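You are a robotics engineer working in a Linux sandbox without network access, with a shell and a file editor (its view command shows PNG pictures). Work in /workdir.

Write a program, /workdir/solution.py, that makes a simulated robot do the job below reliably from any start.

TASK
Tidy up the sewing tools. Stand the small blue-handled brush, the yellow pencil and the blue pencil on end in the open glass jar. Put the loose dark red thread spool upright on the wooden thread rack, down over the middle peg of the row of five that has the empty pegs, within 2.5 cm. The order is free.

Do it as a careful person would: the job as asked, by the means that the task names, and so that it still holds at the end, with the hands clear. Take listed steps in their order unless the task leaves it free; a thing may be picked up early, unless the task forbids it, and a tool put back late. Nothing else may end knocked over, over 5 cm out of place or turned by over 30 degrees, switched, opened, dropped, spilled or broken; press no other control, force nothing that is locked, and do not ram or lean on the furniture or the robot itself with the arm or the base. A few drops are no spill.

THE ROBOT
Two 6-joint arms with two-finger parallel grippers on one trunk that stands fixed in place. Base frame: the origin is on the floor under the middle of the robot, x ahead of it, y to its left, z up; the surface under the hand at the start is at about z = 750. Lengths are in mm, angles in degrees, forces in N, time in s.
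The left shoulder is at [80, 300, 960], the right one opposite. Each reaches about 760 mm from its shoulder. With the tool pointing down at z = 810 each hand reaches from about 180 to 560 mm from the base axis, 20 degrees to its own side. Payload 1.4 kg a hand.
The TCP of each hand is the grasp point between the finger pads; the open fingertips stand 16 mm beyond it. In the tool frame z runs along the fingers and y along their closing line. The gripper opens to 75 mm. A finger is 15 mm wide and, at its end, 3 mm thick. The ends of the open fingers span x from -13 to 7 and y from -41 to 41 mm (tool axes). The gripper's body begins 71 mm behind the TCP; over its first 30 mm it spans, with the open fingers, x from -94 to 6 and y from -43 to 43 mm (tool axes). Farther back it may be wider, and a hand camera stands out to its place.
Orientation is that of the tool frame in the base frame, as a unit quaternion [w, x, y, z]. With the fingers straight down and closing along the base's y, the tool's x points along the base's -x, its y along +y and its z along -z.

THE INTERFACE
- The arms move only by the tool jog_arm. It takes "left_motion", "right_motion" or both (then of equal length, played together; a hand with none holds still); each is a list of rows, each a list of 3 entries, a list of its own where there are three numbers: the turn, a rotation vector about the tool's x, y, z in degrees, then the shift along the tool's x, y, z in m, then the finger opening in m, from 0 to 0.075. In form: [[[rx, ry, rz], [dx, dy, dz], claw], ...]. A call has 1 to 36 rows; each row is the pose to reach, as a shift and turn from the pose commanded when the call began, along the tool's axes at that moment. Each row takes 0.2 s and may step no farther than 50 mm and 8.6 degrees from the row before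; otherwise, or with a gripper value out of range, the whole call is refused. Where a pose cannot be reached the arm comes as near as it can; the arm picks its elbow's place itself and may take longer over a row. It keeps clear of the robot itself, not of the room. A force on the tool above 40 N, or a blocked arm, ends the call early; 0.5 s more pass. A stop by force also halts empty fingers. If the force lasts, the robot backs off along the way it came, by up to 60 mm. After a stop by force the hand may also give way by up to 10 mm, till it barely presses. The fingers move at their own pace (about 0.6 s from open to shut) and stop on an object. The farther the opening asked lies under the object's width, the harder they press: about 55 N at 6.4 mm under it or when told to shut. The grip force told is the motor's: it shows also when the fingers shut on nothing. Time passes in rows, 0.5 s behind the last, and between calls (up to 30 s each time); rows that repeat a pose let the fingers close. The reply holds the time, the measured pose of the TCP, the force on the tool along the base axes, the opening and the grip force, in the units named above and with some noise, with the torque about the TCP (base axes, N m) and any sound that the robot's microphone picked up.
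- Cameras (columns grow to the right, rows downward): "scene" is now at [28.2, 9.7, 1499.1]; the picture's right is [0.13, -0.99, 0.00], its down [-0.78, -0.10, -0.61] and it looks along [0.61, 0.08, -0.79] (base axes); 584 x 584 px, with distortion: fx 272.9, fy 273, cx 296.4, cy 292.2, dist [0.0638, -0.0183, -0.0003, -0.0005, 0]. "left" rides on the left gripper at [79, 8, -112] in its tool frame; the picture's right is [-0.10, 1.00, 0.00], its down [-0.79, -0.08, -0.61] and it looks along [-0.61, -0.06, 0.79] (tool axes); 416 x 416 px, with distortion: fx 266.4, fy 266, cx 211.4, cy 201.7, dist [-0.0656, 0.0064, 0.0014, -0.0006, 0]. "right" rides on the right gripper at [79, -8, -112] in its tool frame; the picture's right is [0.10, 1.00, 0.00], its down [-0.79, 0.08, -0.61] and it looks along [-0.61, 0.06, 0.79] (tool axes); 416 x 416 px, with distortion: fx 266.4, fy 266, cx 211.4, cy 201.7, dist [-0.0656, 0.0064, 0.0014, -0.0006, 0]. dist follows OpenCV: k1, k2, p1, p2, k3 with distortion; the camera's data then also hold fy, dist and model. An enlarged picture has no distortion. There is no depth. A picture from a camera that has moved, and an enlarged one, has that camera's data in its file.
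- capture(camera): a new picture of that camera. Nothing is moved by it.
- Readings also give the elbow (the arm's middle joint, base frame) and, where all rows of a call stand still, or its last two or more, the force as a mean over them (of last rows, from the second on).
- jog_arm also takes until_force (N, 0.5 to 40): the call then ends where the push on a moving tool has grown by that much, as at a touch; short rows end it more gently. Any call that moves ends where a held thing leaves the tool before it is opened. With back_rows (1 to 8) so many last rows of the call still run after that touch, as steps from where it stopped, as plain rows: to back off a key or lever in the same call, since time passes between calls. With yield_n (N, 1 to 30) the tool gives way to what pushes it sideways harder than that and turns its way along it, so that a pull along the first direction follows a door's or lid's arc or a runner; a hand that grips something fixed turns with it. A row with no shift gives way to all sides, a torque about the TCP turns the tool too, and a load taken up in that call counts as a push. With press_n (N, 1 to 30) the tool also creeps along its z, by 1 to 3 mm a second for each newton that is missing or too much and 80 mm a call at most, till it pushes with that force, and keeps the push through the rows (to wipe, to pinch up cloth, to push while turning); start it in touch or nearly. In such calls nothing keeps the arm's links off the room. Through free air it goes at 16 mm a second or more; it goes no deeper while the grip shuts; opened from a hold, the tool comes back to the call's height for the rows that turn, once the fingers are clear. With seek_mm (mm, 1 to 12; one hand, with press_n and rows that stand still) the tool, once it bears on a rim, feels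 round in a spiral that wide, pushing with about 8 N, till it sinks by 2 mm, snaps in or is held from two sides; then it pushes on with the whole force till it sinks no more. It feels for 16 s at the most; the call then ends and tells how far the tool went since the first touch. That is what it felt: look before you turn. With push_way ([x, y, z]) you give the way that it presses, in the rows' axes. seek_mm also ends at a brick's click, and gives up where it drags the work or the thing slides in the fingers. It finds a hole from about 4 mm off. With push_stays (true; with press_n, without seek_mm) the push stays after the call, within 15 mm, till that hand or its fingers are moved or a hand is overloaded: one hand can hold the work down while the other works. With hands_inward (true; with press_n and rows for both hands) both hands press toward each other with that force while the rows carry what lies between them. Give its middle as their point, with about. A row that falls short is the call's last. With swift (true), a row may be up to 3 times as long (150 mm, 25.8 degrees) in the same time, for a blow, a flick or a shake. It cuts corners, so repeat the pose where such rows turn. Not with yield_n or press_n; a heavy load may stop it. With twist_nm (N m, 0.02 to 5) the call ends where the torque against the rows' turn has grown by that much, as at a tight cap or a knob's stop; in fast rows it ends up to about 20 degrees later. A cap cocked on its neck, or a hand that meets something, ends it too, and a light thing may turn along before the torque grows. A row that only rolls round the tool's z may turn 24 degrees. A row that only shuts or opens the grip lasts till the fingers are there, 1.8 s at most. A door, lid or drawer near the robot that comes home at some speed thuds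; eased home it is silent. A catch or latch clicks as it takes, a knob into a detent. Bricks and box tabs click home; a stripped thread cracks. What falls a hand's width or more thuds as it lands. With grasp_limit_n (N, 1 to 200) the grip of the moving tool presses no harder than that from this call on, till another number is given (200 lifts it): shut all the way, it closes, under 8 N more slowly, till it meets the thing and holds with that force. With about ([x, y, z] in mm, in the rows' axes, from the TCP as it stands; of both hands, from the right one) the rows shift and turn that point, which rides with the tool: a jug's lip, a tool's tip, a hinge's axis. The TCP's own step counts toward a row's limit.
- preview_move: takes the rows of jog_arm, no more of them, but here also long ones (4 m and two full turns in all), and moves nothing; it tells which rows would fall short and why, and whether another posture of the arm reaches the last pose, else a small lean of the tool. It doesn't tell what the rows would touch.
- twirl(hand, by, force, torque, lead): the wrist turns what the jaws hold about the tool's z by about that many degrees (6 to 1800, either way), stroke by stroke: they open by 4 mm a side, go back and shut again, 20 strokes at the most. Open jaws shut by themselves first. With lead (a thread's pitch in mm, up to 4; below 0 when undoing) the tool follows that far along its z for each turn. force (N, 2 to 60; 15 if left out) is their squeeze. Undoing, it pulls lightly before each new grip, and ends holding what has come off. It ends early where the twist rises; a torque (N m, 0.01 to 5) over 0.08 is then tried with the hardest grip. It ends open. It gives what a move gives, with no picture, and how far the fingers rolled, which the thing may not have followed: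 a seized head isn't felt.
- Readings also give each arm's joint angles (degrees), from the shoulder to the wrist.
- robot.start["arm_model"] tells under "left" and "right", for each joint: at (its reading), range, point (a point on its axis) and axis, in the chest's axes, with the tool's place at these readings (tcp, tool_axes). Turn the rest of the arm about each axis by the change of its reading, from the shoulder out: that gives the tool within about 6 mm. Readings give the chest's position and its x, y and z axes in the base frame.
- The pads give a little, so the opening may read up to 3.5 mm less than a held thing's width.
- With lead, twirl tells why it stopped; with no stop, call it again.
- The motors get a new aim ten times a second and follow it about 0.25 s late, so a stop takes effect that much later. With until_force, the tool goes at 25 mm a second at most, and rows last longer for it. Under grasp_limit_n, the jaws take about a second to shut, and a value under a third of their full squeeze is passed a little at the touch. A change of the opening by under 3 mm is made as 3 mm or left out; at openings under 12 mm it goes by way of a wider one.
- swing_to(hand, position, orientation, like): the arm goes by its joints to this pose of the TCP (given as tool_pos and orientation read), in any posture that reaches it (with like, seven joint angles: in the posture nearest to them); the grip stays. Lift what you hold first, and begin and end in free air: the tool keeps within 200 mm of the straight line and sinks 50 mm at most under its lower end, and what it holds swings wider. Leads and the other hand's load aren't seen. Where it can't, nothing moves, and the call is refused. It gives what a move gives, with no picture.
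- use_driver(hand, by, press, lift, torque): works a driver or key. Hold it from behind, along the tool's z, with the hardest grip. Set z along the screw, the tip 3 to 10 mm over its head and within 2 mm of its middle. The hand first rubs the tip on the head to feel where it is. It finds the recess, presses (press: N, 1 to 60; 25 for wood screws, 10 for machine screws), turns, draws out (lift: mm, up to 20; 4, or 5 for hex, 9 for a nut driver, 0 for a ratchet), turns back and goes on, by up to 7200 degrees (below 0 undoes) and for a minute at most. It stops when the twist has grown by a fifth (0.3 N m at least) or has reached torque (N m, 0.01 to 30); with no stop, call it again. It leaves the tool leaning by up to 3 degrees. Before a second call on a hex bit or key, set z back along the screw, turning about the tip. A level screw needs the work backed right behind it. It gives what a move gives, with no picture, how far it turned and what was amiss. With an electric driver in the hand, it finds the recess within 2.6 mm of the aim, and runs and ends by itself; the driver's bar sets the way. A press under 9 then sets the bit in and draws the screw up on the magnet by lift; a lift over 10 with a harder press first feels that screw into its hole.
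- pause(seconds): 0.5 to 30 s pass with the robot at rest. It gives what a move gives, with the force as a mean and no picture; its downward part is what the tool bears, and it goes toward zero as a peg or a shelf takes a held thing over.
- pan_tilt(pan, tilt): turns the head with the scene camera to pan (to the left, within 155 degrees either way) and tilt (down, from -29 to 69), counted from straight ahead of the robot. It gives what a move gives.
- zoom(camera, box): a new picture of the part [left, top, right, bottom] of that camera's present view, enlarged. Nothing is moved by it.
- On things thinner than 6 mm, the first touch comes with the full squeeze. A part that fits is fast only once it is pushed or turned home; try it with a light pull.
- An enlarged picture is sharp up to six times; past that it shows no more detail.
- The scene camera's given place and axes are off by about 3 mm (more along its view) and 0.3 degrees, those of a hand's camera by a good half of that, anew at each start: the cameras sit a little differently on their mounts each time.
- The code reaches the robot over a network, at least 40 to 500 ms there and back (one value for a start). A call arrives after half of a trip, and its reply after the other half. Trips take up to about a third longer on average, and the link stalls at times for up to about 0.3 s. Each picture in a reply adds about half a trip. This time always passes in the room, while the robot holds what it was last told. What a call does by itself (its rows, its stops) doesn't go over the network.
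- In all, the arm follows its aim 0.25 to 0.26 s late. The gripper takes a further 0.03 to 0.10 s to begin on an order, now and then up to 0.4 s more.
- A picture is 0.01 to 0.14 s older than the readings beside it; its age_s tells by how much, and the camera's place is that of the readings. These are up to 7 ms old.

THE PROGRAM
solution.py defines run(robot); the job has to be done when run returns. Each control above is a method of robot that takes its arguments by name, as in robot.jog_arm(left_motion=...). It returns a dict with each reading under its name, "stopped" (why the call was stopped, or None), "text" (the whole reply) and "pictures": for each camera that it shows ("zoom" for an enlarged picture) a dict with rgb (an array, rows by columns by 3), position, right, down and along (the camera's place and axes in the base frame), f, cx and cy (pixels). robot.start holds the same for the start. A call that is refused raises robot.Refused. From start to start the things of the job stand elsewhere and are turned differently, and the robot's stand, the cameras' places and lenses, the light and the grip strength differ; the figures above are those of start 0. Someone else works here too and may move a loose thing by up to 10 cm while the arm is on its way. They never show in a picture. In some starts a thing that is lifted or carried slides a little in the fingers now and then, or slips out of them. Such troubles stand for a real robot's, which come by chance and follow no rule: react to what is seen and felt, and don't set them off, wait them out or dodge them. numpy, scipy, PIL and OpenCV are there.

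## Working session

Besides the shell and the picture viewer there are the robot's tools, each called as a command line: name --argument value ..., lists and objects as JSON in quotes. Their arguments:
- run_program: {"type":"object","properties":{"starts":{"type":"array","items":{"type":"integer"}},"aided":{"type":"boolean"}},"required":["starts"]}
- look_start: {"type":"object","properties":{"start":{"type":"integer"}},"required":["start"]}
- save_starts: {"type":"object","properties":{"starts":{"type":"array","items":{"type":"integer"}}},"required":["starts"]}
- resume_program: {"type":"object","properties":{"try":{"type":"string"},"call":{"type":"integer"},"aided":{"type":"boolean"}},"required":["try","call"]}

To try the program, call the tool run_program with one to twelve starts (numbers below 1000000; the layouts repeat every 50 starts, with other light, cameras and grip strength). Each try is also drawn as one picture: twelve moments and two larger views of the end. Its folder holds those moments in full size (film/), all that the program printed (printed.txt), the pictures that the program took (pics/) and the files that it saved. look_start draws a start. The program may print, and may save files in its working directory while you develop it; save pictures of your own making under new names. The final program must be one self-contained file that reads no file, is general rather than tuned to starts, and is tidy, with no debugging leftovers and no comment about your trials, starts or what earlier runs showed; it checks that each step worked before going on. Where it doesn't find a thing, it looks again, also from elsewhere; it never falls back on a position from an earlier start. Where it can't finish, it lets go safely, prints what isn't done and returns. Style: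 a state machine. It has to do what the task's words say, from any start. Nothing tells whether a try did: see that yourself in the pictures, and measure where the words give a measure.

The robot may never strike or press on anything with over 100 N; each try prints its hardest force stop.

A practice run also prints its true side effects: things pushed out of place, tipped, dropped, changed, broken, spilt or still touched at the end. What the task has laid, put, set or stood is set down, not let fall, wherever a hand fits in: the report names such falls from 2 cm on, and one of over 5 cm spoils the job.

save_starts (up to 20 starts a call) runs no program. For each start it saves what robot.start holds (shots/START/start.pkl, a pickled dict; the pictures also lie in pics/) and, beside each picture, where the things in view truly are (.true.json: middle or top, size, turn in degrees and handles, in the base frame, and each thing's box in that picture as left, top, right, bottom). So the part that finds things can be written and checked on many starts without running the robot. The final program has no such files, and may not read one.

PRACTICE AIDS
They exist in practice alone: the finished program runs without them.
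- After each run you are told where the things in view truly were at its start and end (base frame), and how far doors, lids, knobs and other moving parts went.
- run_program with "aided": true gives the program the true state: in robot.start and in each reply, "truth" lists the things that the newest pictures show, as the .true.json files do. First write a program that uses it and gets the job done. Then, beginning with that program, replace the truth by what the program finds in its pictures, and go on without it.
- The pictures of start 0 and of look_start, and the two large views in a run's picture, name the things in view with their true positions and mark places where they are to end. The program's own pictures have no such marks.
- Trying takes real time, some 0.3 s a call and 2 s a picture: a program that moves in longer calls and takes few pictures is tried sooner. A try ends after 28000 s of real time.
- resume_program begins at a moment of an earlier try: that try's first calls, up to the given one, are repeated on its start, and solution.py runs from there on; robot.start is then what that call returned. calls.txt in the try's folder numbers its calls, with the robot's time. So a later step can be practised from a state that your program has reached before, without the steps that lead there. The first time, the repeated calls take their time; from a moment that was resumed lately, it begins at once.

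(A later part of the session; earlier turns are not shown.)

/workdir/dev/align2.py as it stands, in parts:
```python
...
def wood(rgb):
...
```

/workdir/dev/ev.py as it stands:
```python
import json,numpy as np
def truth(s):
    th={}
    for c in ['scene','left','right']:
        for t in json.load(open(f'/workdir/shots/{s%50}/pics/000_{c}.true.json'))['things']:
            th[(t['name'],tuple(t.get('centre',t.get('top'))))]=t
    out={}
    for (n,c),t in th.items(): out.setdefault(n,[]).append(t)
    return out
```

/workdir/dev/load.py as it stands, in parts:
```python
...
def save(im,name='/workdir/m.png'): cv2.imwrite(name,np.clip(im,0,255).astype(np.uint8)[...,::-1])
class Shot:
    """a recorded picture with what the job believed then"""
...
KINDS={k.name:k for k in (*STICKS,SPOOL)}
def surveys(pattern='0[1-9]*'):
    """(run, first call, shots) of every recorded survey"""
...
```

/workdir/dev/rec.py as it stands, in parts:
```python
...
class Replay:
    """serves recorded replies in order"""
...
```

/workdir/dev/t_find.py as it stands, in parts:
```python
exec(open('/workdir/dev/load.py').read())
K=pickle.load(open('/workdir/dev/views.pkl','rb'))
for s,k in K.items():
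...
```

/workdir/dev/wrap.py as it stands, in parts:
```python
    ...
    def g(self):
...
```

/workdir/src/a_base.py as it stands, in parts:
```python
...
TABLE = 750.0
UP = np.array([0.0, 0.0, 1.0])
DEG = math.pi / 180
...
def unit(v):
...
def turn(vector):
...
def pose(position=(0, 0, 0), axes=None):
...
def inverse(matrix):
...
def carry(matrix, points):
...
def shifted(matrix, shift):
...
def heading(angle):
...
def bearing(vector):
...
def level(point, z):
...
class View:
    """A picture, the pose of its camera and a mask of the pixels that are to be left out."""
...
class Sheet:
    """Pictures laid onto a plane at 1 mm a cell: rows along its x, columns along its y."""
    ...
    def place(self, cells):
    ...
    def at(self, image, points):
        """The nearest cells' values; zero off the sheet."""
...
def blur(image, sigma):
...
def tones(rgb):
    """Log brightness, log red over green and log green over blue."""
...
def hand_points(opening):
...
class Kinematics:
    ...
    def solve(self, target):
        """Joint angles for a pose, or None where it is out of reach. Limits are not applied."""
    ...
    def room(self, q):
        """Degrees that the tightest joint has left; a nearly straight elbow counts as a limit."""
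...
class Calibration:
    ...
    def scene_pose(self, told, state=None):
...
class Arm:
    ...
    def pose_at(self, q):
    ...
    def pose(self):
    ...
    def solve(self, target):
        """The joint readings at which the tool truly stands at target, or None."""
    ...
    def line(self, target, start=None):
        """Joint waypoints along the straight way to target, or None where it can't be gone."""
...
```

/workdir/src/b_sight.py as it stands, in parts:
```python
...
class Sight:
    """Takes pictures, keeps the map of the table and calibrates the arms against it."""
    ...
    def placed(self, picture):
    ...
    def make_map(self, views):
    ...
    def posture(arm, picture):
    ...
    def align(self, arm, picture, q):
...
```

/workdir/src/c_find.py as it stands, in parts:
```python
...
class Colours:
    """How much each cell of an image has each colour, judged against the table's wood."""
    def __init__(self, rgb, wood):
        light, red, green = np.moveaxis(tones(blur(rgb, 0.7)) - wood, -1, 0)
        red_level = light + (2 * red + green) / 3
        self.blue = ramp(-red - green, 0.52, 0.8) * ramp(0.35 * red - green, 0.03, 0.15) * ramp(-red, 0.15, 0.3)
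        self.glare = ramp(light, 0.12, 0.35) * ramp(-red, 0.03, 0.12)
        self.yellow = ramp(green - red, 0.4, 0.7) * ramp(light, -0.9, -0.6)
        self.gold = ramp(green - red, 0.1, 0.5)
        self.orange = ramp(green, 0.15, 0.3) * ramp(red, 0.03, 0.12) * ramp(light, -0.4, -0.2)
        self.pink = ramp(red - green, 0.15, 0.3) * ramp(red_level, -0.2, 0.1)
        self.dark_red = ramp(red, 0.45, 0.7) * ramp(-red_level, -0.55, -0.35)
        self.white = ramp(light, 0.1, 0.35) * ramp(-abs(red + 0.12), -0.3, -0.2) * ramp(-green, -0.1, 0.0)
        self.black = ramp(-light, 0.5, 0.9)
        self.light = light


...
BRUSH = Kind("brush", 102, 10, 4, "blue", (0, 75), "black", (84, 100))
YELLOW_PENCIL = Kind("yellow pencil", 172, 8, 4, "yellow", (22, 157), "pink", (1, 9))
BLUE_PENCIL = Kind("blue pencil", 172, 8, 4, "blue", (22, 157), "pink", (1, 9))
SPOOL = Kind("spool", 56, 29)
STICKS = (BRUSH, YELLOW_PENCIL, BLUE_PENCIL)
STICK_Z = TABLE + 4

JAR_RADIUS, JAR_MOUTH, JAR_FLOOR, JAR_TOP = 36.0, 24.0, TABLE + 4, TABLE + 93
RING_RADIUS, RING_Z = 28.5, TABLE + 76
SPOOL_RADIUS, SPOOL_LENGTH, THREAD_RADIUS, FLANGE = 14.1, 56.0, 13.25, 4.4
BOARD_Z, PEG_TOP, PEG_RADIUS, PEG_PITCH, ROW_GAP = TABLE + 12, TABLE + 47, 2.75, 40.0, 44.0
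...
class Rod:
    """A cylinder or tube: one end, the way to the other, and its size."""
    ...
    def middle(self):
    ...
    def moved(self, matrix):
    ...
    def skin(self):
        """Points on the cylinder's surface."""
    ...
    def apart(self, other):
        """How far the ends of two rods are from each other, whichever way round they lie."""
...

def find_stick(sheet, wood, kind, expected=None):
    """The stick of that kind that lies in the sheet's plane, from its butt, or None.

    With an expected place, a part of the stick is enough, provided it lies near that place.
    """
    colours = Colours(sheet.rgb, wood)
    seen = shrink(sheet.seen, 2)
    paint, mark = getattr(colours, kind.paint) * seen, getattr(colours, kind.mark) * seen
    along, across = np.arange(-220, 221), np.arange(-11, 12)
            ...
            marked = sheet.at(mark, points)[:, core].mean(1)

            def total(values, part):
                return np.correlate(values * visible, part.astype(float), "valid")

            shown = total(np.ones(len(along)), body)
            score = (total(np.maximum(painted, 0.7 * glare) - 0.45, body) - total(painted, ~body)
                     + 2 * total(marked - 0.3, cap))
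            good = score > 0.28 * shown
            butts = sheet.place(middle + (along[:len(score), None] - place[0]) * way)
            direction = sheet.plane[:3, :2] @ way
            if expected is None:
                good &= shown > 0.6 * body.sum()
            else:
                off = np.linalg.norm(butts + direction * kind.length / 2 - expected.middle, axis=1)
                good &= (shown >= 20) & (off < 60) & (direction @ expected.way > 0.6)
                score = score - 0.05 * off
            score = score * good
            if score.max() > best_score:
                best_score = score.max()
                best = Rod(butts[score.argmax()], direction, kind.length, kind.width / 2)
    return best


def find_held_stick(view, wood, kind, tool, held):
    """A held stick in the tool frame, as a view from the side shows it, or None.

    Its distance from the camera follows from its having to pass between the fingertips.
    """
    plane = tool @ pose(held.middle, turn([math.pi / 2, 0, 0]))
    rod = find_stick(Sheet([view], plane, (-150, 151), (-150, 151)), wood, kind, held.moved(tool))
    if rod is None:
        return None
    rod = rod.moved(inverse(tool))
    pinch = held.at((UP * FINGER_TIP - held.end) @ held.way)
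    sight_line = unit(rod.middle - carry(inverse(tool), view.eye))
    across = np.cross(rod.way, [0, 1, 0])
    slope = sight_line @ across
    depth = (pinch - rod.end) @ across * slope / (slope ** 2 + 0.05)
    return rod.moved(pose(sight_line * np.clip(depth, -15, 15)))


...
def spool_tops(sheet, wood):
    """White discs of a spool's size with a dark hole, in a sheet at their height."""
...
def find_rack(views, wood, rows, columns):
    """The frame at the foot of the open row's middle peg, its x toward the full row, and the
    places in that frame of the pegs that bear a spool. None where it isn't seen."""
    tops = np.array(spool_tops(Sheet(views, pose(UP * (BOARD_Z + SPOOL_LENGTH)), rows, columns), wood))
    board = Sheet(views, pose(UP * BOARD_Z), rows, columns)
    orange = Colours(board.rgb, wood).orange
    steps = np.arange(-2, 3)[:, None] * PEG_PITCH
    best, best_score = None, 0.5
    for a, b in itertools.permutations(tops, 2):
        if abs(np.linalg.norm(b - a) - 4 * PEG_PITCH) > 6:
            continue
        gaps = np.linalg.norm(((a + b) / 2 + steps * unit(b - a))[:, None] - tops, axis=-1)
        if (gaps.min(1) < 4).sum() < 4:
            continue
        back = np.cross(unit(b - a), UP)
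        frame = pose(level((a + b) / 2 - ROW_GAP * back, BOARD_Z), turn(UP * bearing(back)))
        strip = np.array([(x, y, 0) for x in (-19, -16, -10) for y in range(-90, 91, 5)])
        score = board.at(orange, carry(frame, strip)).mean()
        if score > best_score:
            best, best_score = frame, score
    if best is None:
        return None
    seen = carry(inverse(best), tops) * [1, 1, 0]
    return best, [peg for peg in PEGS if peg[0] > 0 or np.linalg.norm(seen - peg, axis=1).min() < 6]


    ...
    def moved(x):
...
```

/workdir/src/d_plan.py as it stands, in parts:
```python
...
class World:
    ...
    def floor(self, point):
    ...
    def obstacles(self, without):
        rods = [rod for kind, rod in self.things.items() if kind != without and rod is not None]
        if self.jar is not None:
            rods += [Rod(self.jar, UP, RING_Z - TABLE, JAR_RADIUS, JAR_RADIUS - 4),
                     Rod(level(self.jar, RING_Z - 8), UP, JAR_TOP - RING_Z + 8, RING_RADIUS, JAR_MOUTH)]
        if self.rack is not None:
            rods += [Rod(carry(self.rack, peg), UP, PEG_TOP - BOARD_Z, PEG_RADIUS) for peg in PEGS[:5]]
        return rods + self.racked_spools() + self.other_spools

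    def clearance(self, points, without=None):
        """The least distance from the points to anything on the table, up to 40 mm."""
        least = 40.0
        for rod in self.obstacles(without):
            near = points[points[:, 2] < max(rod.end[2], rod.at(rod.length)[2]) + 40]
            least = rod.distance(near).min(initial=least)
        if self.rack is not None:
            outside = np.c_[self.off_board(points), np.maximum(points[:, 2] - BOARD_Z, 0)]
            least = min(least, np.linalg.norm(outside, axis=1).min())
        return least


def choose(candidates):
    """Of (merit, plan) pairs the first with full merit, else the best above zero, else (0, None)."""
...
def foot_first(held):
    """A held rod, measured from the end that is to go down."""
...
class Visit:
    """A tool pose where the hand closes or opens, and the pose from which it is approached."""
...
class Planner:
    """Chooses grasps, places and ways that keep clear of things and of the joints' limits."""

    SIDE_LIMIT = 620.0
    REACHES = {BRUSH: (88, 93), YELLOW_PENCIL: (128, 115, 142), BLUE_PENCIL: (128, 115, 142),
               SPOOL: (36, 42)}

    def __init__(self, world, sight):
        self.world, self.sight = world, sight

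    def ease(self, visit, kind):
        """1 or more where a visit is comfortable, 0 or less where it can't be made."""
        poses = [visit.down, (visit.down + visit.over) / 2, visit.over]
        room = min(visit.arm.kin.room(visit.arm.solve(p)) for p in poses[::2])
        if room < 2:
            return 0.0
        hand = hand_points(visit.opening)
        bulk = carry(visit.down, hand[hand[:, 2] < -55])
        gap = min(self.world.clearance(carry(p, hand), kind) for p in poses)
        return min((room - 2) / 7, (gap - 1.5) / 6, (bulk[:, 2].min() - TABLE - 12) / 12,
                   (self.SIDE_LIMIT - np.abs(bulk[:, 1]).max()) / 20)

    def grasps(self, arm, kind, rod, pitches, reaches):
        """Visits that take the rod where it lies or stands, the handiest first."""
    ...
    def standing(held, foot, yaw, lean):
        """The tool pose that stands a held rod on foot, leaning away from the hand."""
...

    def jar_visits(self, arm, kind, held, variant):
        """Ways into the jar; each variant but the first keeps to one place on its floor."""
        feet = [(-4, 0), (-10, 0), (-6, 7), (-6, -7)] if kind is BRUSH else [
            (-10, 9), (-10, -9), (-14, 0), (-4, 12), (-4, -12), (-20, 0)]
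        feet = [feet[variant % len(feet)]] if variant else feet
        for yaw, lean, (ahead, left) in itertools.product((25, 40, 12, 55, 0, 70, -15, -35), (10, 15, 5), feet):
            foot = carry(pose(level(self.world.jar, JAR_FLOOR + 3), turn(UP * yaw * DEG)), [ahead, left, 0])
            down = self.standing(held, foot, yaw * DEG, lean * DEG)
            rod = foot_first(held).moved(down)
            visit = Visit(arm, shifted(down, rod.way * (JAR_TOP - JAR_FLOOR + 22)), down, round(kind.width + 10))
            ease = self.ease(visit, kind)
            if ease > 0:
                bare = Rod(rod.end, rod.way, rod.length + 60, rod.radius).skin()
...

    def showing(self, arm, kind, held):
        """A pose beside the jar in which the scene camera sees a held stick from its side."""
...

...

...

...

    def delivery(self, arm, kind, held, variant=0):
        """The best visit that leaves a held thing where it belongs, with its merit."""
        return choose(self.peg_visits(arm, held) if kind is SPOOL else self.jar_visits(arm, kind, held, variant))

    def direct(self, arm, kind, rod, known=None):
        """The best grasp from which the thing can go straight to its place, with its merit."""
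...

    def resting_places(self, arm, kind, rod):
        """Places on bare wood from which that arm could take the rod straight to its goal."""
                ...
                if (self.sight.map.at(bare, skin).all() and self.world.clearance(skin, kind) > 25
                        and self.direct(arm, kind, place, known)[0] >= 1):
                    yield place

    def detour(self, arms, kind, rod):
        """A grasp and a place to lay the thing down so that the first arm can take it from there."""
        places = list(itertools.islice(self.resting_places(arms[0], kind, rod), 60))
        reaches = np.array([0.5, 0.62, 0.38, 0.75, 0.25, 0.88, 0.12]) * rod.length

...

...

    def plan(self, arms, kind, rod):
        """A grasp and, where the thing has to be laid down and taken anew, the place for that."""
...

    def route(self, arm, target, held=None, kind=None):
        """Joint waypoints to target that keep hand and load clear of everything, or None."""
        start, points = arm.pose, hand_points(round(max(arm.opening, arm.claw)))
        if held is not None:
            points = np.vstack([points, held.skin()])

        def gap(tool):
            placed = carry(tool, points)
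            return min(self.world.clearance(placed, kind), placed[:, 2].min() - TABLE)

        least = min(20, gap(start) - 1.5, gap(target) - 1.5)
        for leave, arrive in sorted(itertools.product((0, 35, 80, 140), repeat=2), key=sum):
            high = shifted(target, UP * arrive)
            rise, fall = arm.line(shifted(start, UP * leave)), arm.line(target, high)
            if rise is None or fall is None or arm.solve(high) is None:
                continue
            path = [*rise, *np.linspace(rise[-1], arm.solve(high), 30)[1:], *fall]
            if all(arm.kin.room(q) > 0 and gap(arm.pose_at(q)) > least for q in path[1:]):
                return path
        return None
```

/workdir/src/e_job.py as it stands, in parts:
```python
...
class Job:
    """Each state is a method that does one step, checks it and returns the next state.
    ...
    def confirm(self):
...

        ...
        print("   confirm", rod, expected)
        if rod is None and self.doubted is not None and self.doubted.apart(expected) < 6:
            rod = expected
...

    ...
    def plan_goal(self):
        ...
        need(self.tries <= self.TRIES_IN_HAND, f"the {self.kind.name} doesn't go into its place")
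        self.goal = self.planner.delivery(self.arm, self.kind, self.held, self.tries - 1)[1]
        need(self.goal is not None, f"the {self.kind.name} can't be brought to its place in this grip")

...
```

View /workdir/m.png

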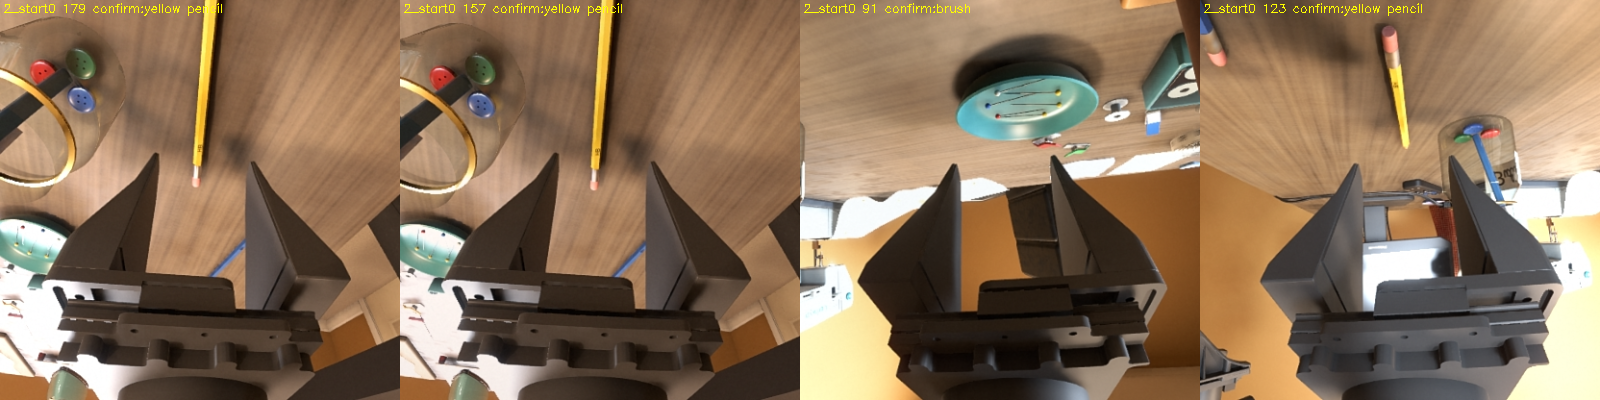

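```bash
cd /workdir; cat > dev/t_rack.py <<'E'
exec(open('/workdir/dev/load.py').read())
rc=(Sight.MAP_ROWS,Sight.MAP_COLUMNS)
for run,i,G in surveys('012_start0'):
    V=[g.view for g in G[:8]]; w=G[0].wood['scene']
    tops=np.array(spool_tops(Sheet(V,pose(UP*(BOARD_Z+SPOOL_LENGTH)),*rc),w)); print(i,tops[:,:2].round().tolist())
    board = Sheet(V, pose(UP * BOARD_Z), *rc); orange = Colours(board.rgb, w).orange
    steps = np.arange(-2, 3)[:, None] * PEG_PITCH
    for a, b in itertools.permutations(tops, 2):
        if abs(np.linalg.norm(b - a) - 4 * PEG_PITCH) > 6: continue
        gaps = np.linalg.norm(((a + b) / 2 + steps * unit(b - a))[:, None] - tops, axis=-1)
        back = np.cross(unit(b - a), UP)
        frame = pose(level((a + b) / 2 - ROW_GAP * back, BOARD_Z), turn(UP * bearing(back)))
        print(gaps.min(1),[round(float(board.at(orange, carry(frame, np.array([(x, y, 0) for y in range(-90, 91, 5)]))).mean()),2) for x in range(-28,20,3)])
    break
c=np.array(truth(0)['free thread peg'][0]['top']); print(c); sh=Sheet(V,pose([c[0],c[1],BOARD_Z]),(-50,100),(-130,130))
C=Colours(sh.rgb,w)
save(cv2.resize(np.hstack([sh.rgb,np.dstack([C.orange]*3)*255])[::-1,::-1],None,fx=2.5,fy=2.5))
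t=tones(blur(sh.rgb,.7))-w
for r in range(20,70,4): print(r-50,np.median(t[r,50:210],0))
E
python3 dev/t_rack.py
```

```text
32 [[580.0, 216.0], [538.0, 96.0], [580.0, 256.0], [580.0, 176.0], [582.0, 96.0], [581.0, 136.0], [528.0, 310.0]]
[ 2.61 32.31 21.65 11.25  2.61] [0.0, 0.03, 0.06, 0.12, 0.14, 0.16, 0.29, 0.34, 0.36, 0.36, 0.38, 0.46, 0.48, 0.43, 0.47, 0.5]
[ 2.61 11.25 21.65 32.31  2.61] [0.0, 0.0, 0.01, 0.02, 0.0, 0.0, 0.0, 0.0, 0.0, 0.0, 0.0, 0.0, 0.0, 0.02, 0.02, 0.01]
[0.18 0.19 0.4  0.49 0.18] [0.0, 0.0, 0.0, 0.0, 0.0, 0.0, 0.0, 0.0, 0.0, 0.0, 0.0, 0.0, 0.0, 0.0, 0.0, 0.0]
[0.18 0.49 0.4  0.19 0.18] [0.0, 0.0, 0.64, 0.16, 0.49, 0.62, 0.7, 0.71, 0.72, 0.57, 0.5, 0.41, 0.36, 0.31, 0.31, 0.36]
[548. 170. 762.]
-30 [0.18 0.02 0.18]
-26 [0.08 0.14 0.26]
-22 [-0.    0.16  0.27]
-18 [-0.04  0.17  0.28]
-14 [-0.05  0.17  0.28]
-10 [-0.03  0.15  0.27]
-6 [0.03 0.12 0.25]
-2 [0.09 0.11 0.24]
2 [0.09 0.11 0.24]
6 [0.04 0.12 0.25]
10 [-0.02  0.13  0.26]
14 [-0.11  0.15  0.26]
18 [-0.2   0.18  0.24]
```

View /workdir/m.png

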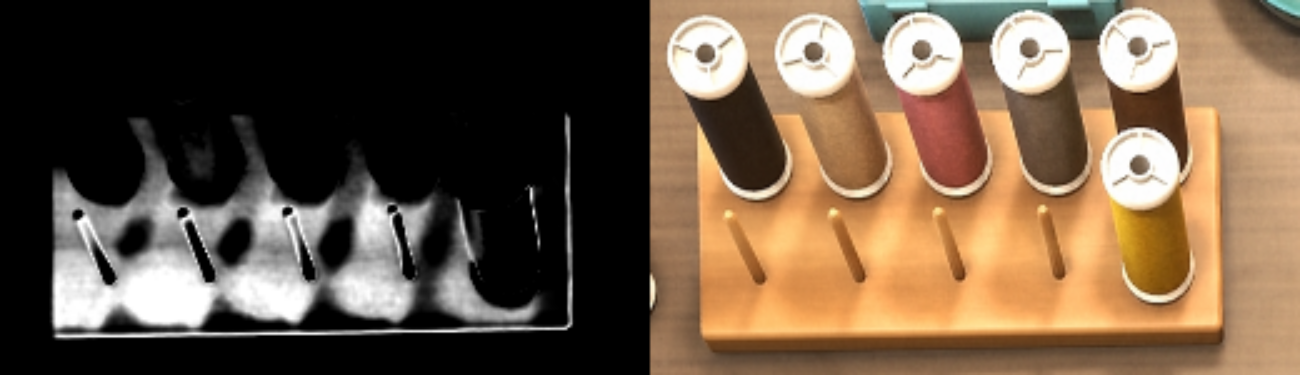

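```bash
cd /workdir; sed -i 's/ramp(red, 0.03, 0.12) \* ramp(light, -0.4, -0.2)/ramp(red, 0.03, 0.12) * ramp(light, -0.8, -0.55)/; s/best, best_score = None, 0.5$/best, best_score = None, 0.25/' src/c_find.py
cat > dev/t_stick.py <<'E'
exec(open('/workdir/dev/load.py').read())
import inspect
src=open('/workdir/src/c_find.py').read()
a=src.index('def find_stick'); b=src.index('def find_held_stick')
code=src[a:b].replace("            score = score * good\n","""            k=(score-1000*(shown<=0.6*body.sum())).argmax(); CAND.append((score[k]/max(shown[k],1),total(painted,body)[k]/max(shown[k],1),total(painted,~body)[k],total(marked,cap)[k]/cap.sum(),total(beside,body)[k]/max(shown[k],1),butts[k]+direction*kind.length/2))
            score = score * good
""")
exec(code)
rc=(Sight.MAP_ROWS,Sight.MAP_COLUMNS)
K=pickle.load(open('/workdir/dev/views.pkl','rb'))
D=[(f'v{s}',[View(*v) for v in k['V']],k['wood']['scene']) for s,k in K.items()]
seen={}
for run,i,G in surveys('01[12]*'):
    seen[run]=seen.get(run,0)+1
    if seen[run] in (1,3): D.append((f'{run} {i}',[g.view for g in G[:8]],G[0].wood['scene']))
for name,V,w in D:
    sh=Sheet(V,pose(UP*STICK_Z),*rc); out=[]
    for kind in STICKS:
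        CAND=[]; find_stick(sh,w,kind); CAND.sort(key=lambda c:-c[0]); top=[]
        for c in CAND:
            if all(np.linalg.norm(c[-1]-t[-1])>40 for t in top): top.append(c)
        out.append(' / '.join(f"{c[0]:.2f} p{c[1]:.2f} o{c[2]:.0f} m{c[3]:.2f} b{c[4]:.2f} {c[5][:2].round().astype(int)}" for c in top[:2] if c[0]>0.05))
    print(name,'  ||  '.join(out))
E
python3 dev/t_stick.py
```

```text
v1 0.79 p0.99 o2 m0.94 b0.00 [372 -57] / 0.19 p0.00 o1 m0.82 b0.05 [611  63]  ||  0.60 p1.00 o2 m0.86 b0.00 [ 552 -290]  ||  0.61 p1.00 o1 m0.88 b0.00 [538 -89] / 0.12 p0.56 o0 m0.00 b0.00 [386 -67]
v4 0.85 p1.00 o0 m1.00 b0.00 [348 -85] / 0.13 p0.05 o1 m0.86 b0.02 [607  53]  ||  0.60 p1.00 o2 m0.82 b0.00 [ 486 -338]  ||  0.61 p1.00 o1 m0.84 b0.00 [ 448 -164] / 0.11 p0.56 o0 m0.00 b0.00 [ 352 -103]
v5 0.81 p0.97 o0 m0.99 b0.00 [469 -99] / 0.32 p0.17 o0 m0.71 b0.03 [ 640 -120]  ||  0.58 p1.00 o1 m0.63 b0.00 [ 453 -312]  ||  0.58 p0.99 o1 m0.61 b0.00 [ 392 -143] / 0.09 p0.54 o0 m0.00 b0.00 [ 462 -108]
v8 0.77 p1.00 o1 m0.84 b0.00 [ 410 -160] / 0.33 p0.23 o1 m0.99 b0.01 [597 100]  ||  0.32 p0.50 o0 m0.64 b0.00 [ 533 -286]  ||  0.58 p0.98 o0 m0.66 b0.00 [377 -12] / 0.12 p0.56 o0 m0.00 b0.00 [ 424 -171]
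v16 0.56 p0.93 o0 m0.51 b0.00 [ 489 -159] / 0.22 p0.04 o1 m0.94 b0.03 [607  45]  ||  0.61 p1.00 o1 m0.88 b0.00 [ 534 -360]  ||  0.61 p0.99 o0 m0.90 b0.00 [460 -71] / 0.07 p0.51 o0 m0.00 b0.00 [ 480 -175]
v29 0.83 p1.00 o0 m0.96 b0.00 [ 349 -104] / 0.38 p0.42 o0 m0.84 b0.13 [ 598 -509]  ||  0.60 p0.99 o0 m0.83 b0.00 [ 457 -320]  ||  0.61 p1.00 o0 m0.79 b0.00 [365 105] / 0.12 p0.56 o0 m0.00 b0.00 [ 313 -118]
011_start1 32 0.82 p0.99 o1 m0.98 b0.00 [371 -59] / 0.21 p0.03 o0 m0.96 b0.05 [612  58]  ||  0.60 p1.00 o2 m0.90 b0.00 [ 551 -292]  ||  0.61 p0.99 o1 m0.86 b0.00 [537 -91] / 0.12 p0.56 o0 m0.00 b0.00 [385 -68]
011_start16 32 0.58 p0.92 o1 m0.56 b0.00 [ 491 -158] / 0.14 p0.06 o0 m0.85 b0.02 [608  45]  ||  0.60 p1.00 o2 m0.88 b0.00 [ 537 -358]  ||  0.62 p1.00 o0 m0.92 b0.00 [462 -69] / 0.07 p0.52 o0 m0.00 b0.00 [ 482 -173]
011_start3 32 0.84 p0.99 o0 m1.00 b0.00 [365  27] / 0.22 p0.14 o1 m1.00 b0.00 [554  91]  ||  0.40 p0.76 o0 m0.65 b0.00 [ 444 -303]  ||  0.62 p1.00 o0 m0.88 b0.00 [380 -39] / 0.16 p0.62 o0 m0.00 b0.04 [398  -3]
011_start9 32 0.77 p0.92 o0 m1.00 b0.00 [429 -57] / 0.29 p0.21 o1 m0.91 b0.00 [660  41]  ||  0.59 p0.99 o1 m0.69 b0.00 [ 505 -217]  ||  0.57 p0.99 o0 m0.55 b0.00 [487  58] / 0.09 p0.54 o1 m0.00 b0.00 [828  86]
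012_start0 32 0.79 p0.96 o0 m0.97 b0.00 [387  17] / 0.33 p0.27 o1 m0.82 b0.07 [685  -4]  ||  0.53 p0.98 o0 m0.30 b0.00 [ 557 -145]  ||  0.55 p1.00 o0 m0.33 b0.00 [465   1] / 0.08 p0.53 o0 m0.00 b0.00 [377   2]
012_start0 80 0.50 p0.91 o16 m0.77 b0.00 [ 702 -184] / 0.32 p0.31 o0 m0.97 b0.17 [ 691 -508]  ||  0.53 p0.98 o0 m0.27 b0.00 [ 558 -144]  ||  0.54 p1.00 o1 m0.26 b0.00 [466   4] / 0.17 p0.62 o0 m0.00 b0.05 [ 697 -183]
012_start1 32 0.81 p1.00 o1 m0.94 b0.00 [371 -58] / 0.12 p0.07 o0 m0.82 b0.02 [611  54]  ||  0.61 p1.00 o1 m0.88 b0.00 [ 551 -291]  ||  0.61 p0.99 o1 m0.88 b0.00 [537 -90] / 0.12 p0.56 o0 m0.00 b0.00 [385 -68]
012_start1 72 0.20 p1.00 o19 m0.08 b0.00 [ 736 -244] / 0.14 p0.05 o1 m0.90 b0.04 [612  56]  ||  0.61 p1.00 o2 m0.91 b0.00 [ 552 -292]  ||  0.61 p0.99 o1 m0.88 b0.00 [537 -91] / 0.20 p0.70 o7 m0.00 b0.00 [ 760 -250]
012_start16 32 0.58 p0.92 o0 m0.54 b0.00 [ 491 -158] / 0.14 p0.07 o1 m0.84 b0.02 [607  45]  ||  0.60 p1.00 o2 m0.86 b0.00 [ 537 -358]  ||  0.62 p1.00 o0 m0.93 b0.00 [462 -69] / 0.07 p0.51 o0 m0.00 b0.00 [ 482 -173]
012_start16 80 0.55 p0.86 o13 m0.97 b0.01 [ 710 -239] / 0.15 p0.04 o0 m0.90 b0.03 [606  45]  ||  0.60 p1.00 o1 m0.82 b0.00 [ 534 -360]  ||  0.62 p0.99 o1 m0.99 b0.00 [459 -70] / 0.11 p0.57 o0 m0.00 b0.05 [ 673 -227]
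012_start3 32 0.84 p0.99 o0 m1.00 b0.00 [365  28] / 0.18 p0.13 o1 m0.97 b0.00 [554  93]  ||  0.40 p0.76 o0 m0.63 b0.00 [ 444 -303]  ||  0.62 p1.00 o0 m0.88 b0.00 [380 -39] / 0.15 p0.61 o0 m0.00 b0.04 [399  -3]
012_start3 77 0.41 p0.91 o19 m0.79 b0.00 [ 591 -225] / 0.33 p0.99 o6 m0.00 b0.00 [ 630 -235]  ||  0.41 p0.78 o1 m0.70 b0.00 [ 439 -307]  ||  0.62 p1.00 o0 m0.87 b0.00 [377 -41] / 0.17 p0.65 o0 m0.00 b0.06 [ 601 -228]
```

```bash
cd /workdir; cat >> dev/load.py <<'E'
def revive(run,upto):
    """a Job with the calibration replayed and the beliefs recorded at call upto"""
    R=Replay('/workdir/runs/'+run); J=Job(R); J.sight.map=None
    pre=[c for c in R.calls if c['name']=='zoom'][:8]
    J.sight.make_map([J.sight.placed(list(c['reply']['pictures'].values())[0]) for c in pre])
    for i,c in enumerate(R.calls[:upto+1]):
        for a in (J.left,J.right):
            if a.side+'_tool_pos' in c['reply'] and (c['name']!='jog_arm' or a.side+'_motion' in c['args']): a.reply=c['reply']; a.aim=a.q
        if c['name']=='capture' and c['args']['camera']!='scene':
            a=getattr(J,c['args']['camera']); p=c['reply']['pictures'][a.side]; J.sight.align(a,p,J.sight.posture(a,p))
        if 'meta' in c: m=Shot(c)
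    return J,m
def believe(J,m):
    W=J.world; W.rack,W.jar,W.full_pegs=m.rack,m.jar,m.full_pegs; W.things={KINDS[k]:r for k,r in m.things.items()}
def ang(T):
    f=np.cross(T[:3,1],UP); return round(bearing(f)/DEG), round(math.atan2(T[:3,2]@f,-T[2,2])/DEG)
E
cat > dev/t1.py <<'E'
exec(open('/workdir/dev/load.py').read())
J,m=revive('012_start1',110); believe(J,m); P=J.planner; rod=J.world.things[BLUE_PENCIL]
print(J.world.things)
for v in P.grasps(J.right,BLUE_PENCIL,rod,(-15,-25,-5,5),(128,)):
    e=P.ease(v,BLUE_PENCIL); print(ang(v.down),v.opening,round(e,2),round(J.right.kin.room(J.right.solve(v.down))),P.delivery(J.right,BLUE_PENCIL,rod.moved(inverse(v.down)))[0] if v.opening>30 else '')
J,m=revive('012_start0',180); believe(J,m); a=J.right
print(a.pose[:3,3],ang(a.pose),a.kin.room(a.q),a.q/DEG,a.kin.limits.T/DEG, J.world.clearance(carry(a.pose,hand_points(52))))
E
python3 dev/t1.py
```

```text
{Kind(name='brush', length=102, width=10, press=4, paint='blue', painted=(0, 75), mark='black', marked=(84, 100)): Rod(end=array([ 686.76, -215.66,  853.84]), way=array([-0.26, -0.1 , -0.96]), length=102, radius=5.0, bore=-inf), Kind(name='yellow pencil', length=172, width=8, press=4, paint='yellow', painted=(22, 157), mark='pink', marked=(1, 9)): Rod(end=array([ 647.77, -243.79,  756.  ]), way=array([0.4 , 0.19, 0.9 ]), length=172, radius=4.0, bore=-inf), Kind(name='blue pencil', length=172, width=8, press=4, paint='blue', painted=(22, 157), mark='pink', marked=(1, 9)): Rod(end=array([ 509.81, -172.15,  754.  ]), way=array([0.32, 0.95, 0.  ]), length=172, radius=4.0, bore=-inf), Kind(name='spool', length=56, width=29, press=0.0, paint='', painted=(), mark='', marked=()): Rod(end=array([506.58, 259.1 , 750.  ]), way=array([0., 0., 1.]), length=56.0, radius=14.1, bore=-inf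)}Traceback (most recent call last):
  File "/workdir/dev/t1.py", line 5, in <module>
    e=P.ease(v,BLUE_PENCIL); print(ang(v.down),v.opening,round(e,2),round(J.right.kin.room(J.right.solve(v.down))),P.delivery(J.right,BLUE_PENCIL,rod.moved(inverse(v.down)))[0] if v.opening>30 else '')
                                                                    ~~~~~^^^^^^^^^^^^^^^^^^^^^^^^^^^^^^^^^^^^^^^^^
OverflowError: cannot convert float infinity to integer
```

```bash
cd /workdir; sed -i 's/round(J.right.kin.room(J.right.solve(v.down)))/np.round(J.right.kin.room(J.right.solve(v.down)))/; s/^print(J.world.things)//' dev/t1.py; python3 dev/t1.py
```

```text
(71, -15) 32 0.0 -inf 0.9477558609730623
(-109, -15) 32 0.0 -3.0 0.9477558609730623
(71, -15) 21 0.0 -inf 
(-109, -15) 21 0.0 -3.0 
(71, -25) 32 0.0 -inf 0.9477558609730623
(-109, -25) 32 0.0 -1.0 0.9477558609730623
(71, -25) 21 0.0 -inf 
(-109, -25) 21 0.0 -1.0 
(71, -5) 32 0.0 -inf 0.9477558609730623
(-109, -5) 32 0.0 -5.0 0.9477558609730623
(71, -5) 21 0.0 -inf 
(-109, -5) 21 0.0 -5.0 
(71, 5) 32 0.0 -inf 0.9477558609730623
(-109, 5) 32 0.0 -8.0 0.9477558609730623
(71, 5) 21 0.0 -inf 
(-109, 5) 21 0.0 -8.0 
[ 549.07 -172.    867.49] (103, 5) -4.310055045705516 [ 16.5   65.4   29.46  85.64  84.38 -85.06] [[-148.  -88.    2.  -88.    2. -118.]
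 [ 173.  118.  175.   88.  178.  118.]] 38.59767746040693
```

```bash
cd /workdir; python3 - <<'E'
import re
def sub(path, old, new, count=1):
    s=open(path).read(); assert old in s, (path, old); open(path,'w').write(s.replace(old,new,count))
P='src/d_plan.py'
sub(P,"if kind != without and rod is not None]","if kind not in without and rod is not None]")
sub(P,'''    def clearance(self, points, without=None):
        """The least distance from the points to anything on the table, up to 40 mm."""''','''    def clearance(self, points, *without):
        """The least distance, up to 40 mm, from the points to anything but the named kinds."""''')
sub(P,"    def ease(self, visit, kind):","    def ease(self, visit, *without):")
sub(P,"carry(p, hand), kind) for p in poses)","carry(p, hand), *without) for p in poses)")
a=open(P).read(); i=a.index("    def jar_visits"); j=a.index("    def showing")
a=a[:i]+'''    def jar_visits(self, arm, kind, held, attempt):
        """Ways into the jar. Sticks that stand in it give way, so they only make a way less good.

        Attempt 0 leaves them out of account; those after the first each keep to one spot of the floor.
        """
        feet = [(-4, 0), (-10, 0), (-6, 7), (-6, -7)] if kind is BRUSH else [
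            (-10, 9), (-10, -9), (-14, 0), (-4, 12), (-4, -12), (-20, 0)]
        feet = [feet[attempt % len(feet)]] if attempt > 1 else feet
        for yaw, lean, (ahead, left) in itertools.product((25, 40, 12, 55, 0, 70, -15, -35), (10, 15, 5), feet):
            foot = carry(pose(level(self.world.jar, JAR_FLOOR + 3), turn(UP * yaw * DEG)), [ahead, left, 0])
            down = self.standing(held, foot, yaw * DEG, lean * DEG)
            rod = foot_first(held).moved(down)
            visit = Visit(arm, shifted(down, rod.way * (JAR_TOP - JAR_FLOOR + 22)), down, round(kind.width + 10))
            ease = self.ease(visit, *STICKS)
            if ease > 0 and attempt:
                bare = Rod(rod.end, rod.way, rod.length + 60, rod.radius).skin()
                hands = [carry(tool, hand_points(visit.opening)) for tool in (down, (down + visit.over) / 2)]
                gap = min(self.world.clearance(bare, kind), self.world.clearance(np.vstack(hands), kind) - 3)
                ease = min(ease, math.exp((gap - 6) / 6))
            yield ease, visit

'''+a[j:]
a=a.replace("def delivery(self, arm, kind, held, variant=0):","def delivery(self, arm, kind, held, attempt=0):").replace("self.jar_visits(arm, kind, held, variant))","self.jar_visits(arm, kind, held, attempt))")
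a=a.replace("self.direct(arm, kind, place, known)[0] >= 1)","self.direct(arm, kind, place, known)[0] >= merit)").replace("def resting_places(self, arm, kind, rod):","def resting_places(self, arm, kind, rod, merit):")
a=a.replace("        places = list(itertools.islice(self.resting_places(arms[0], kind, rod), 60))\n","""        places = (list(itertools.islice(self.resting_places(arms[0], kind, rod, 1), 60))
                  or list(itertools.islice(self.resting_places(arms[0], kind, rod, 0.1), 60)))
""")
i=a.index("    def route")
a=a[:i]+'''    def route(self, arm, target, held=None, kind=None):
        """Joint waypoints to target that keep hand and load clear of everything, or None."""
        start, points = arm.pose, hand_points(round(max(arm.opening, arm.claw)))
        if held is not None:
            points = np.vstack([points, held.skin()])

        def gap(tool):
            placed = carry(tool, points)
            return min(self.world.clearance(placed, kind), placed[:, 2].min() - TABLE)

        def via(tool, up, inward):
            return shifted(tool, UP * up + inward * unit(level(arm.kin.base - tool[:3, 3], 0)))

        def rated():
            for leave, arrive in sorted(itertools.product(self.LIFTS, repeat=2), key=np.sum):
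                high = via(target, *arrive)
                rise, fall, top = arm.line(via(start, *leave)), arm.line(target, high), arm.solve(high)
                if rise is None or fall is None or top is None:
                    continue
                path = [*rise, *np.linspace(rise[-1], top, 30)[1:], *fall]
                if min(map(arm.kin.room, path)) > tightest:
                    yield (min(gap(arm.pose_at(q)) for q in path) - needed) / (wanted - needed), path

        tightest = min(0, arm.kin.room(arm.q) - 2)
        wanted = min(20, gap(start) - 1.5, gap(target) - 1.5)
        needed = min(6, wanted - 3)
        return choose(rated())[1]
'''
a=a.replace("    SIDE_LIMIT = 620.0\n","    SIDE_LIMIT = 620.0\n    LIFTS = [(0, 0), (35, 0), (80, 0), (140, 0), (50, 50), (110, 90)]\n")
open(P,'w').write(a)
E='src/e_job.py'
sub(E,"self.held, self.tries - 1)[1]","self.held, self.tries)[1]")
sub(E,'''        if rod is None and self.doubted''','''        if rod is not None and kind is not SPOOL and rod.apart(expected) < 25:
            rod = rod.moved(pose(rod.way * ((expected.middle - rod.middle) @ rod.way)))
        if rod is None and self.doubted''')
F='src/c_find.py'
sub(F,"                good &= shown > 0.6 * body.sum()\n","""                good &= (shown > 0.6 * body.sum()) & (total(painted, body) > SURE_PAINT[kind.paint] * shown)
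                good &= total(marked - 0.15, cap) >= 0
""")
sub(F,"STICK_Z = TABLE + 4\n","STICK_Z = TABLE + 4\nSURE_PAINT = {\"blue\": 0.62, \"yellow\": 0.3}\n")
sub(F,"good = score > 0.28 * shown","good = score > (0.1 if kind.paint == \"yellow\" else 0.28) * shown")
E
cat > dev/t_plan.py <<'E'
exec(open('/workdir/dev/load.py').read())
J,m=revive('012_start1',110); believe(J,m); P=J.planner; W=J.world
rng=np.random.default_rng(int(sys.argv[1]))
def world_of(s):
    T=truth(s); W.jar=level(T['button jar'][0]['centre'],TABLE); W.rack=pose(T['free thread peg'][0]['top'])
    def rod(t,k): w=heading(t['yaw']*DEG); return Rod(np.array(t['centre'])-w*k.length/2,w,k.length,k.width/2)
    W.things[BRUSH]=rod(T['lint brush'][0],BRUSH)
    for t,k in zip(T['pencil'],(BLUE_PENCIL,YELLOW_PENCIL)): W.things[k]=rod(t,k)
    W.things[SPOOL]=Rod(level(W.rack[:3,3]+[2,140,0],TABLE),UP,56,14.1); W.other_spools=[]
P.sight.map_bare=(P.sight.map.points[...,0]>310)&(P.sight.map.points[...,0]<640)
for s in range(int(sys.argv[2]),int(sys.argv[3])):
    world_of(s); out=[]; t=time.time()
    for k in J.ORDER:
        rod=W.things[k]
        if int(sys.argv[1]):
            for _ in range(100):
                r=rod.moved(pose(heading(rng.uniform(0,7))*rng.uniform(50,100)))
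                if W.clearance(r.skin(),k)>10 and r.skin()[:,0].min()>315: rod=W.things[k]=r; break
        arms=(J.left,J.right) if k is SPOOL else (J.right,J.left); v,rest=P.plan(arms,k,rod)
        if v is None: out.append(f'NONE {rod.middle[:2].round()} {bearing(rod.way)/DEG:.0f}'.ljust(30))
        else: out.append(f"{v.arm.side[0]} {min(P.ease(v,k),1):.1f} {ang(v.down)} {'rest' if rest else ''}".ljust(30))
        W.things[k]=None
    print(f'{s:2}',*out,'%.1fs'%(time.time()-t),flush=True)
E
python3 dev/t1.py | tail -3; (python3 dev/t_plan.py 1 0 15 > /tmp/p1 &  python3 dev/t_plan.py 2 15 30 > /tmp/p2; wait; cat /tmp/p1 /tmp/p2)
```

```text
(-109, 5) 21 0.0 -8.0 
[ 549.07 -172.    867.49] (103, 5) -4.310055045705516 [ 16.5   65.4   29.46  85.64  84.38 -85.06] [[-148.  -88.    2.  -88.    2. -118.]
 [ 173.  118.  175.   88.  178.  118.]] 38.59767746040693
 0 r 1.0 (56, 15) rest            r 1.0 (-76, -15)               r 0.7 (-98, -25)               l 1.0 (0, 25)                  3.9s
 1 r 1.0 (146, -15)               r 1.0 (-90, -15)               r 0.9 (-109, -25)              l 1.0 (0, 25)                  0.3s
 2 r 1.0 (42, -5)                 r 1.0 (-9, -5)                 r 1.0 (74, 5)                  l 1.0 (0, 25)                  0.8s
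 3 r 0.8 (139, -5)                r 1.0 (13, 0) rest             r 1.0 (-1, 5)                  l 1.0 (0, 25)                  2.0s
 4 r 1.0 (104, -15)               r 1.0 (-61, 0) rest            r 1.0 (103, 5)                 l 1.0 (0, 25)                  1.3s
 5 r 1.0 (52, 0) rest             r 1.0 (78, -15)                r 1.0 (-98, -15)               l 1.0 (0, 25)                  4.5s
 6 r 1.0 (-95, -25)               r 1.0 (-24, -5)                r 1.0 (84, 0) rest             l 1.0 (0, 25)                  2.1s
 7 r 1.0 (2, 0) rest              r 1.0 (-19, 5)                 r 1.0 (6, -5)                  l 1.0 (0, 25)                  4.6s
 8 r 1.0 (-37, -15)               r 1.0 (9, 5)                   r 1.0 (101, -15)               l 1.0 (0, 25)                  0.2s
 9 r 1.0 (-88, -25)               r 1.0 (68, 5)                  r 0.9 (-76, -25)               l 1.0 (0, 25)                  0.5s
10 r 1.0 (58, -5)                 r 1.0 (110, -15)               r 0.9 (-14, 5)                 l 1.0 (0, 25)                  0.9s
11 r 1.0 (-55, -15)               r 1.0 (20, 30) rest            r 1.0 (-101, -15)              l 1.0 (0, 25)                  1.2s
12 r 1.0 (-50, -15)               r 1.0 (106, -15)               r 1.0 (-90, -15)               l 1.0 (0, 25)                  0.2s
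13 NONE [593. -55.] 147           r 1.0 (3, 0) rest              r 1.0 (82, 5)                  l 1.0 (0, 25)                  6.1s
14 r 1.0 (-85, -15)               r 1.0 (99, -15)                r 1.0 (90, 5)                  l 1.0 (0, 25)                  0.3s
15 r 1.0 (-14, -5)                r 1.0 (94, -15)                r 1.0 (90, 15) rest            l 1.0 (0, 25)                  2.2s
16 r 1.0 (59, -5)                 r 1.0 (-49, 15) rest           r 1.0 (2, 5)                   l 1.0 (0, 25)                  1.4s
17 r 1.0 (34, 0) rest             r 1.0 (-90, -15)               r 1.0 (-41, -15)               l 1.0 (0, 25)                  3.4s
18 r 0.9 (-85, -15)               r 1.0 (27, 15) rest            r 1.0 (-81, -15)               l 1.0 (0, 25)                  1.4s
19 r 1.0 (-31, -15)               r 1.0 (27, 15) rest            r 1.0 (93, -15)                l 1.0 (0, 25)                  1.0s
20 r 1.0 (117, -5)                r 1.0 (24, -5)                 r 1.0 (90, -15)                l 1.0 (0, 25)                  1.0s
21 r 1.0 (-22, -15)               r 1.0 (82, -15)                r 1.0 (-90, -15)               l 1.0 (0, 25)                  0.2sTraceback (most recent call last):
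  File "/workdir/dev/t_plan.py", line 17, in <module>
    r=rod.moved(pose(heading(rng.uniform(0,7))*rng.uniform(50,100)))
      ^^^^^^^^^
AttributeError: 'NoneType' object has no attribute 'moved'
```

```bash
cd /workdir; python3 - <<'E'
F='src/c_find.py'; s=open(F).read()
i=s.index('            good = score > (0.1'); j=s.index('            score = score * good')
s=s[:i]+'''            butts = sheet.place(middle + (along[:len(score), None] - place[0]) * way)
            direction = sheet.plane[:3, :2] @ way
            if expected is None:
                needed = np.where(total(marked - 0.15, cap) > 0, 0.2, 0.45)
                good = ((score > needed * shown) & (shown > 0.6 * body.sum())
                        & (total(painted, body) > SURE_PAINT[kind.paint] * shown))
            else:
                off = np.linalg.norm(butts + direction * kind.length / 2 - expected.middle, axis=1)
                good = (score > 0.28 * shown) & (shown >= 20) & (off < 60) & (direction @ expected.way > 0.6)
                score = score - 0.05 * off
'''+s[j:]
open(F,'w').write(s)
E
cat > dev/t_cal.py <<'E'
exec(open('/workdir/dev/load.py').read())
for run in sys.argv[2:]:
  for freeze in (0,1):
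    R=Replay('/workdir/runs/'+run); J=Job(R); cal=J.sight.calibration
    J.sight.make_map([J.sight.placed(list(c['reply']['pictures'].values())[0]) for c in [c for c in R.calls if c['name']=='zoom'][:8]])
    out=[]; frozen=False; sc=[]
    for i,c in enumerate(R.calls):
        if freeze and not frozen and c['tag'].startswith('look'):
            P=cal.covariance; s=cal.SCENE; frozen=True
            cal.covariance=P-P[:,s]@np.linalg.solve(P[s,s]*1.001,P[s,:])
        if c['name']=='capture' and c['args']['camera']!='scene':
            a=getattr(J,c['args']['camera']); p=c['reply']['pictures'][a.side]; q=J.sight.posture(a,p)
            def tip(): return carry(inverse(cal.scene_pose(J.sight.map_eye)),carry(a.pose_at(q),[0,0,15]))
            b=tip(); ok=J.sight.align(a,p,q)
            if c['tag'].startswith(('confirm','release','aim')): out.append(np.linalg.norm(tip()-b) if ok else np.nan)
            sc.append(cal.state[:6]*[1,1,1,57.3,57.3,57.3])
    print(run,freeze,np.round(out,1),'\n   ',sc[8],sc[-1],flush=True)
E
(python3 dev/t_cal.py 0 012_start0 012_start1 > /tmp/p1 &  python3 dev/t_cal.py 0 012_start3 012_start16 > /tmp/p2; wait; cat /tmp/p1 /tmp/p2)
```

```text
012_start0 0 [ 4.1  1.3  1.7 10.4  1.1  4.3  1.8  2.   0.2] 
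    [-3.45  1.46  0.23 -0.09 -0.65 -0.95] [-5.56 -0.18 -8.51 -0.18 -0.88 -1.19]
012_start0 1 [ 3.7  1.8  2.2 10.9  1.1  4.3  3.4  2.3  0.5] 
    [-2.73  1.98 -0.42 -0.09 -0.59 -0.9 ] [-2.74  1.98 -0.44 -0.09 -0.59 -0.9 ]
012_start1 0 [1.6 1.8 nan 0.6 nan 0.7 1.  0.7 0.6 0.1 0.3 0.4] 
    [-0.5  -4.11 -4.18 -0.37  0.02 -0.07] [-1.16 -4.98 -6.81 -0.37 -0.05 -0.15]
012_start1 1 [1.3 1.4 nan 0.8 nan 0.7 1.3 0.7 0.5 0.2 0.2 0.4] 
    [-0.55 -3.95 -3.62 -0.35  0.01 -0.08] [-0.55 -3.95 -3.63 -0.35  0.01 -0.08]
012_start3 0 [8.  2.5 4.5 1.9 0.9 nan 1.4 nan 1.5 2.  0.6 0.6 0.5 0.2] 
    [ 3.21 -3.89  2.44 -0.23  0.59  1.15] [ 3.04 -3.98  0.44 -0.25  0.77  1.37]
012_start3 1 [5.4 4.3 nan 2.5 1.4 nan 3.3 nan 1.1 0.8 0.5 0.5 0.5 0.2] 
    [ 3.2  -4.09  6.46 -0.2   0.5   1.01] [ 3.2  -4.09  6.43 -0.2   0.5   1.01]
012_start16 0 [3.8 2.1 5.  2.9 1.4 0.9 nan 2.9 nan 2.7 2.4 1.6 0.2] 
    [ 3.81 -0.2   0.66 -0.17  0.63  1.09] [ 3.3  -0.19  1.87 -0.17  0.82  1.3 ]
012_start16 1 [3.2 3.2 6.  3.3 2.1 1.3 nan 3.3 nan 2.3 1.9 1.6 0.2] 
    [ 3.18 -0.75  2.35 -0.14  0.58  0.96] [ 3.18 -0.75  2.35 -0.14  0.58  0.96]
```

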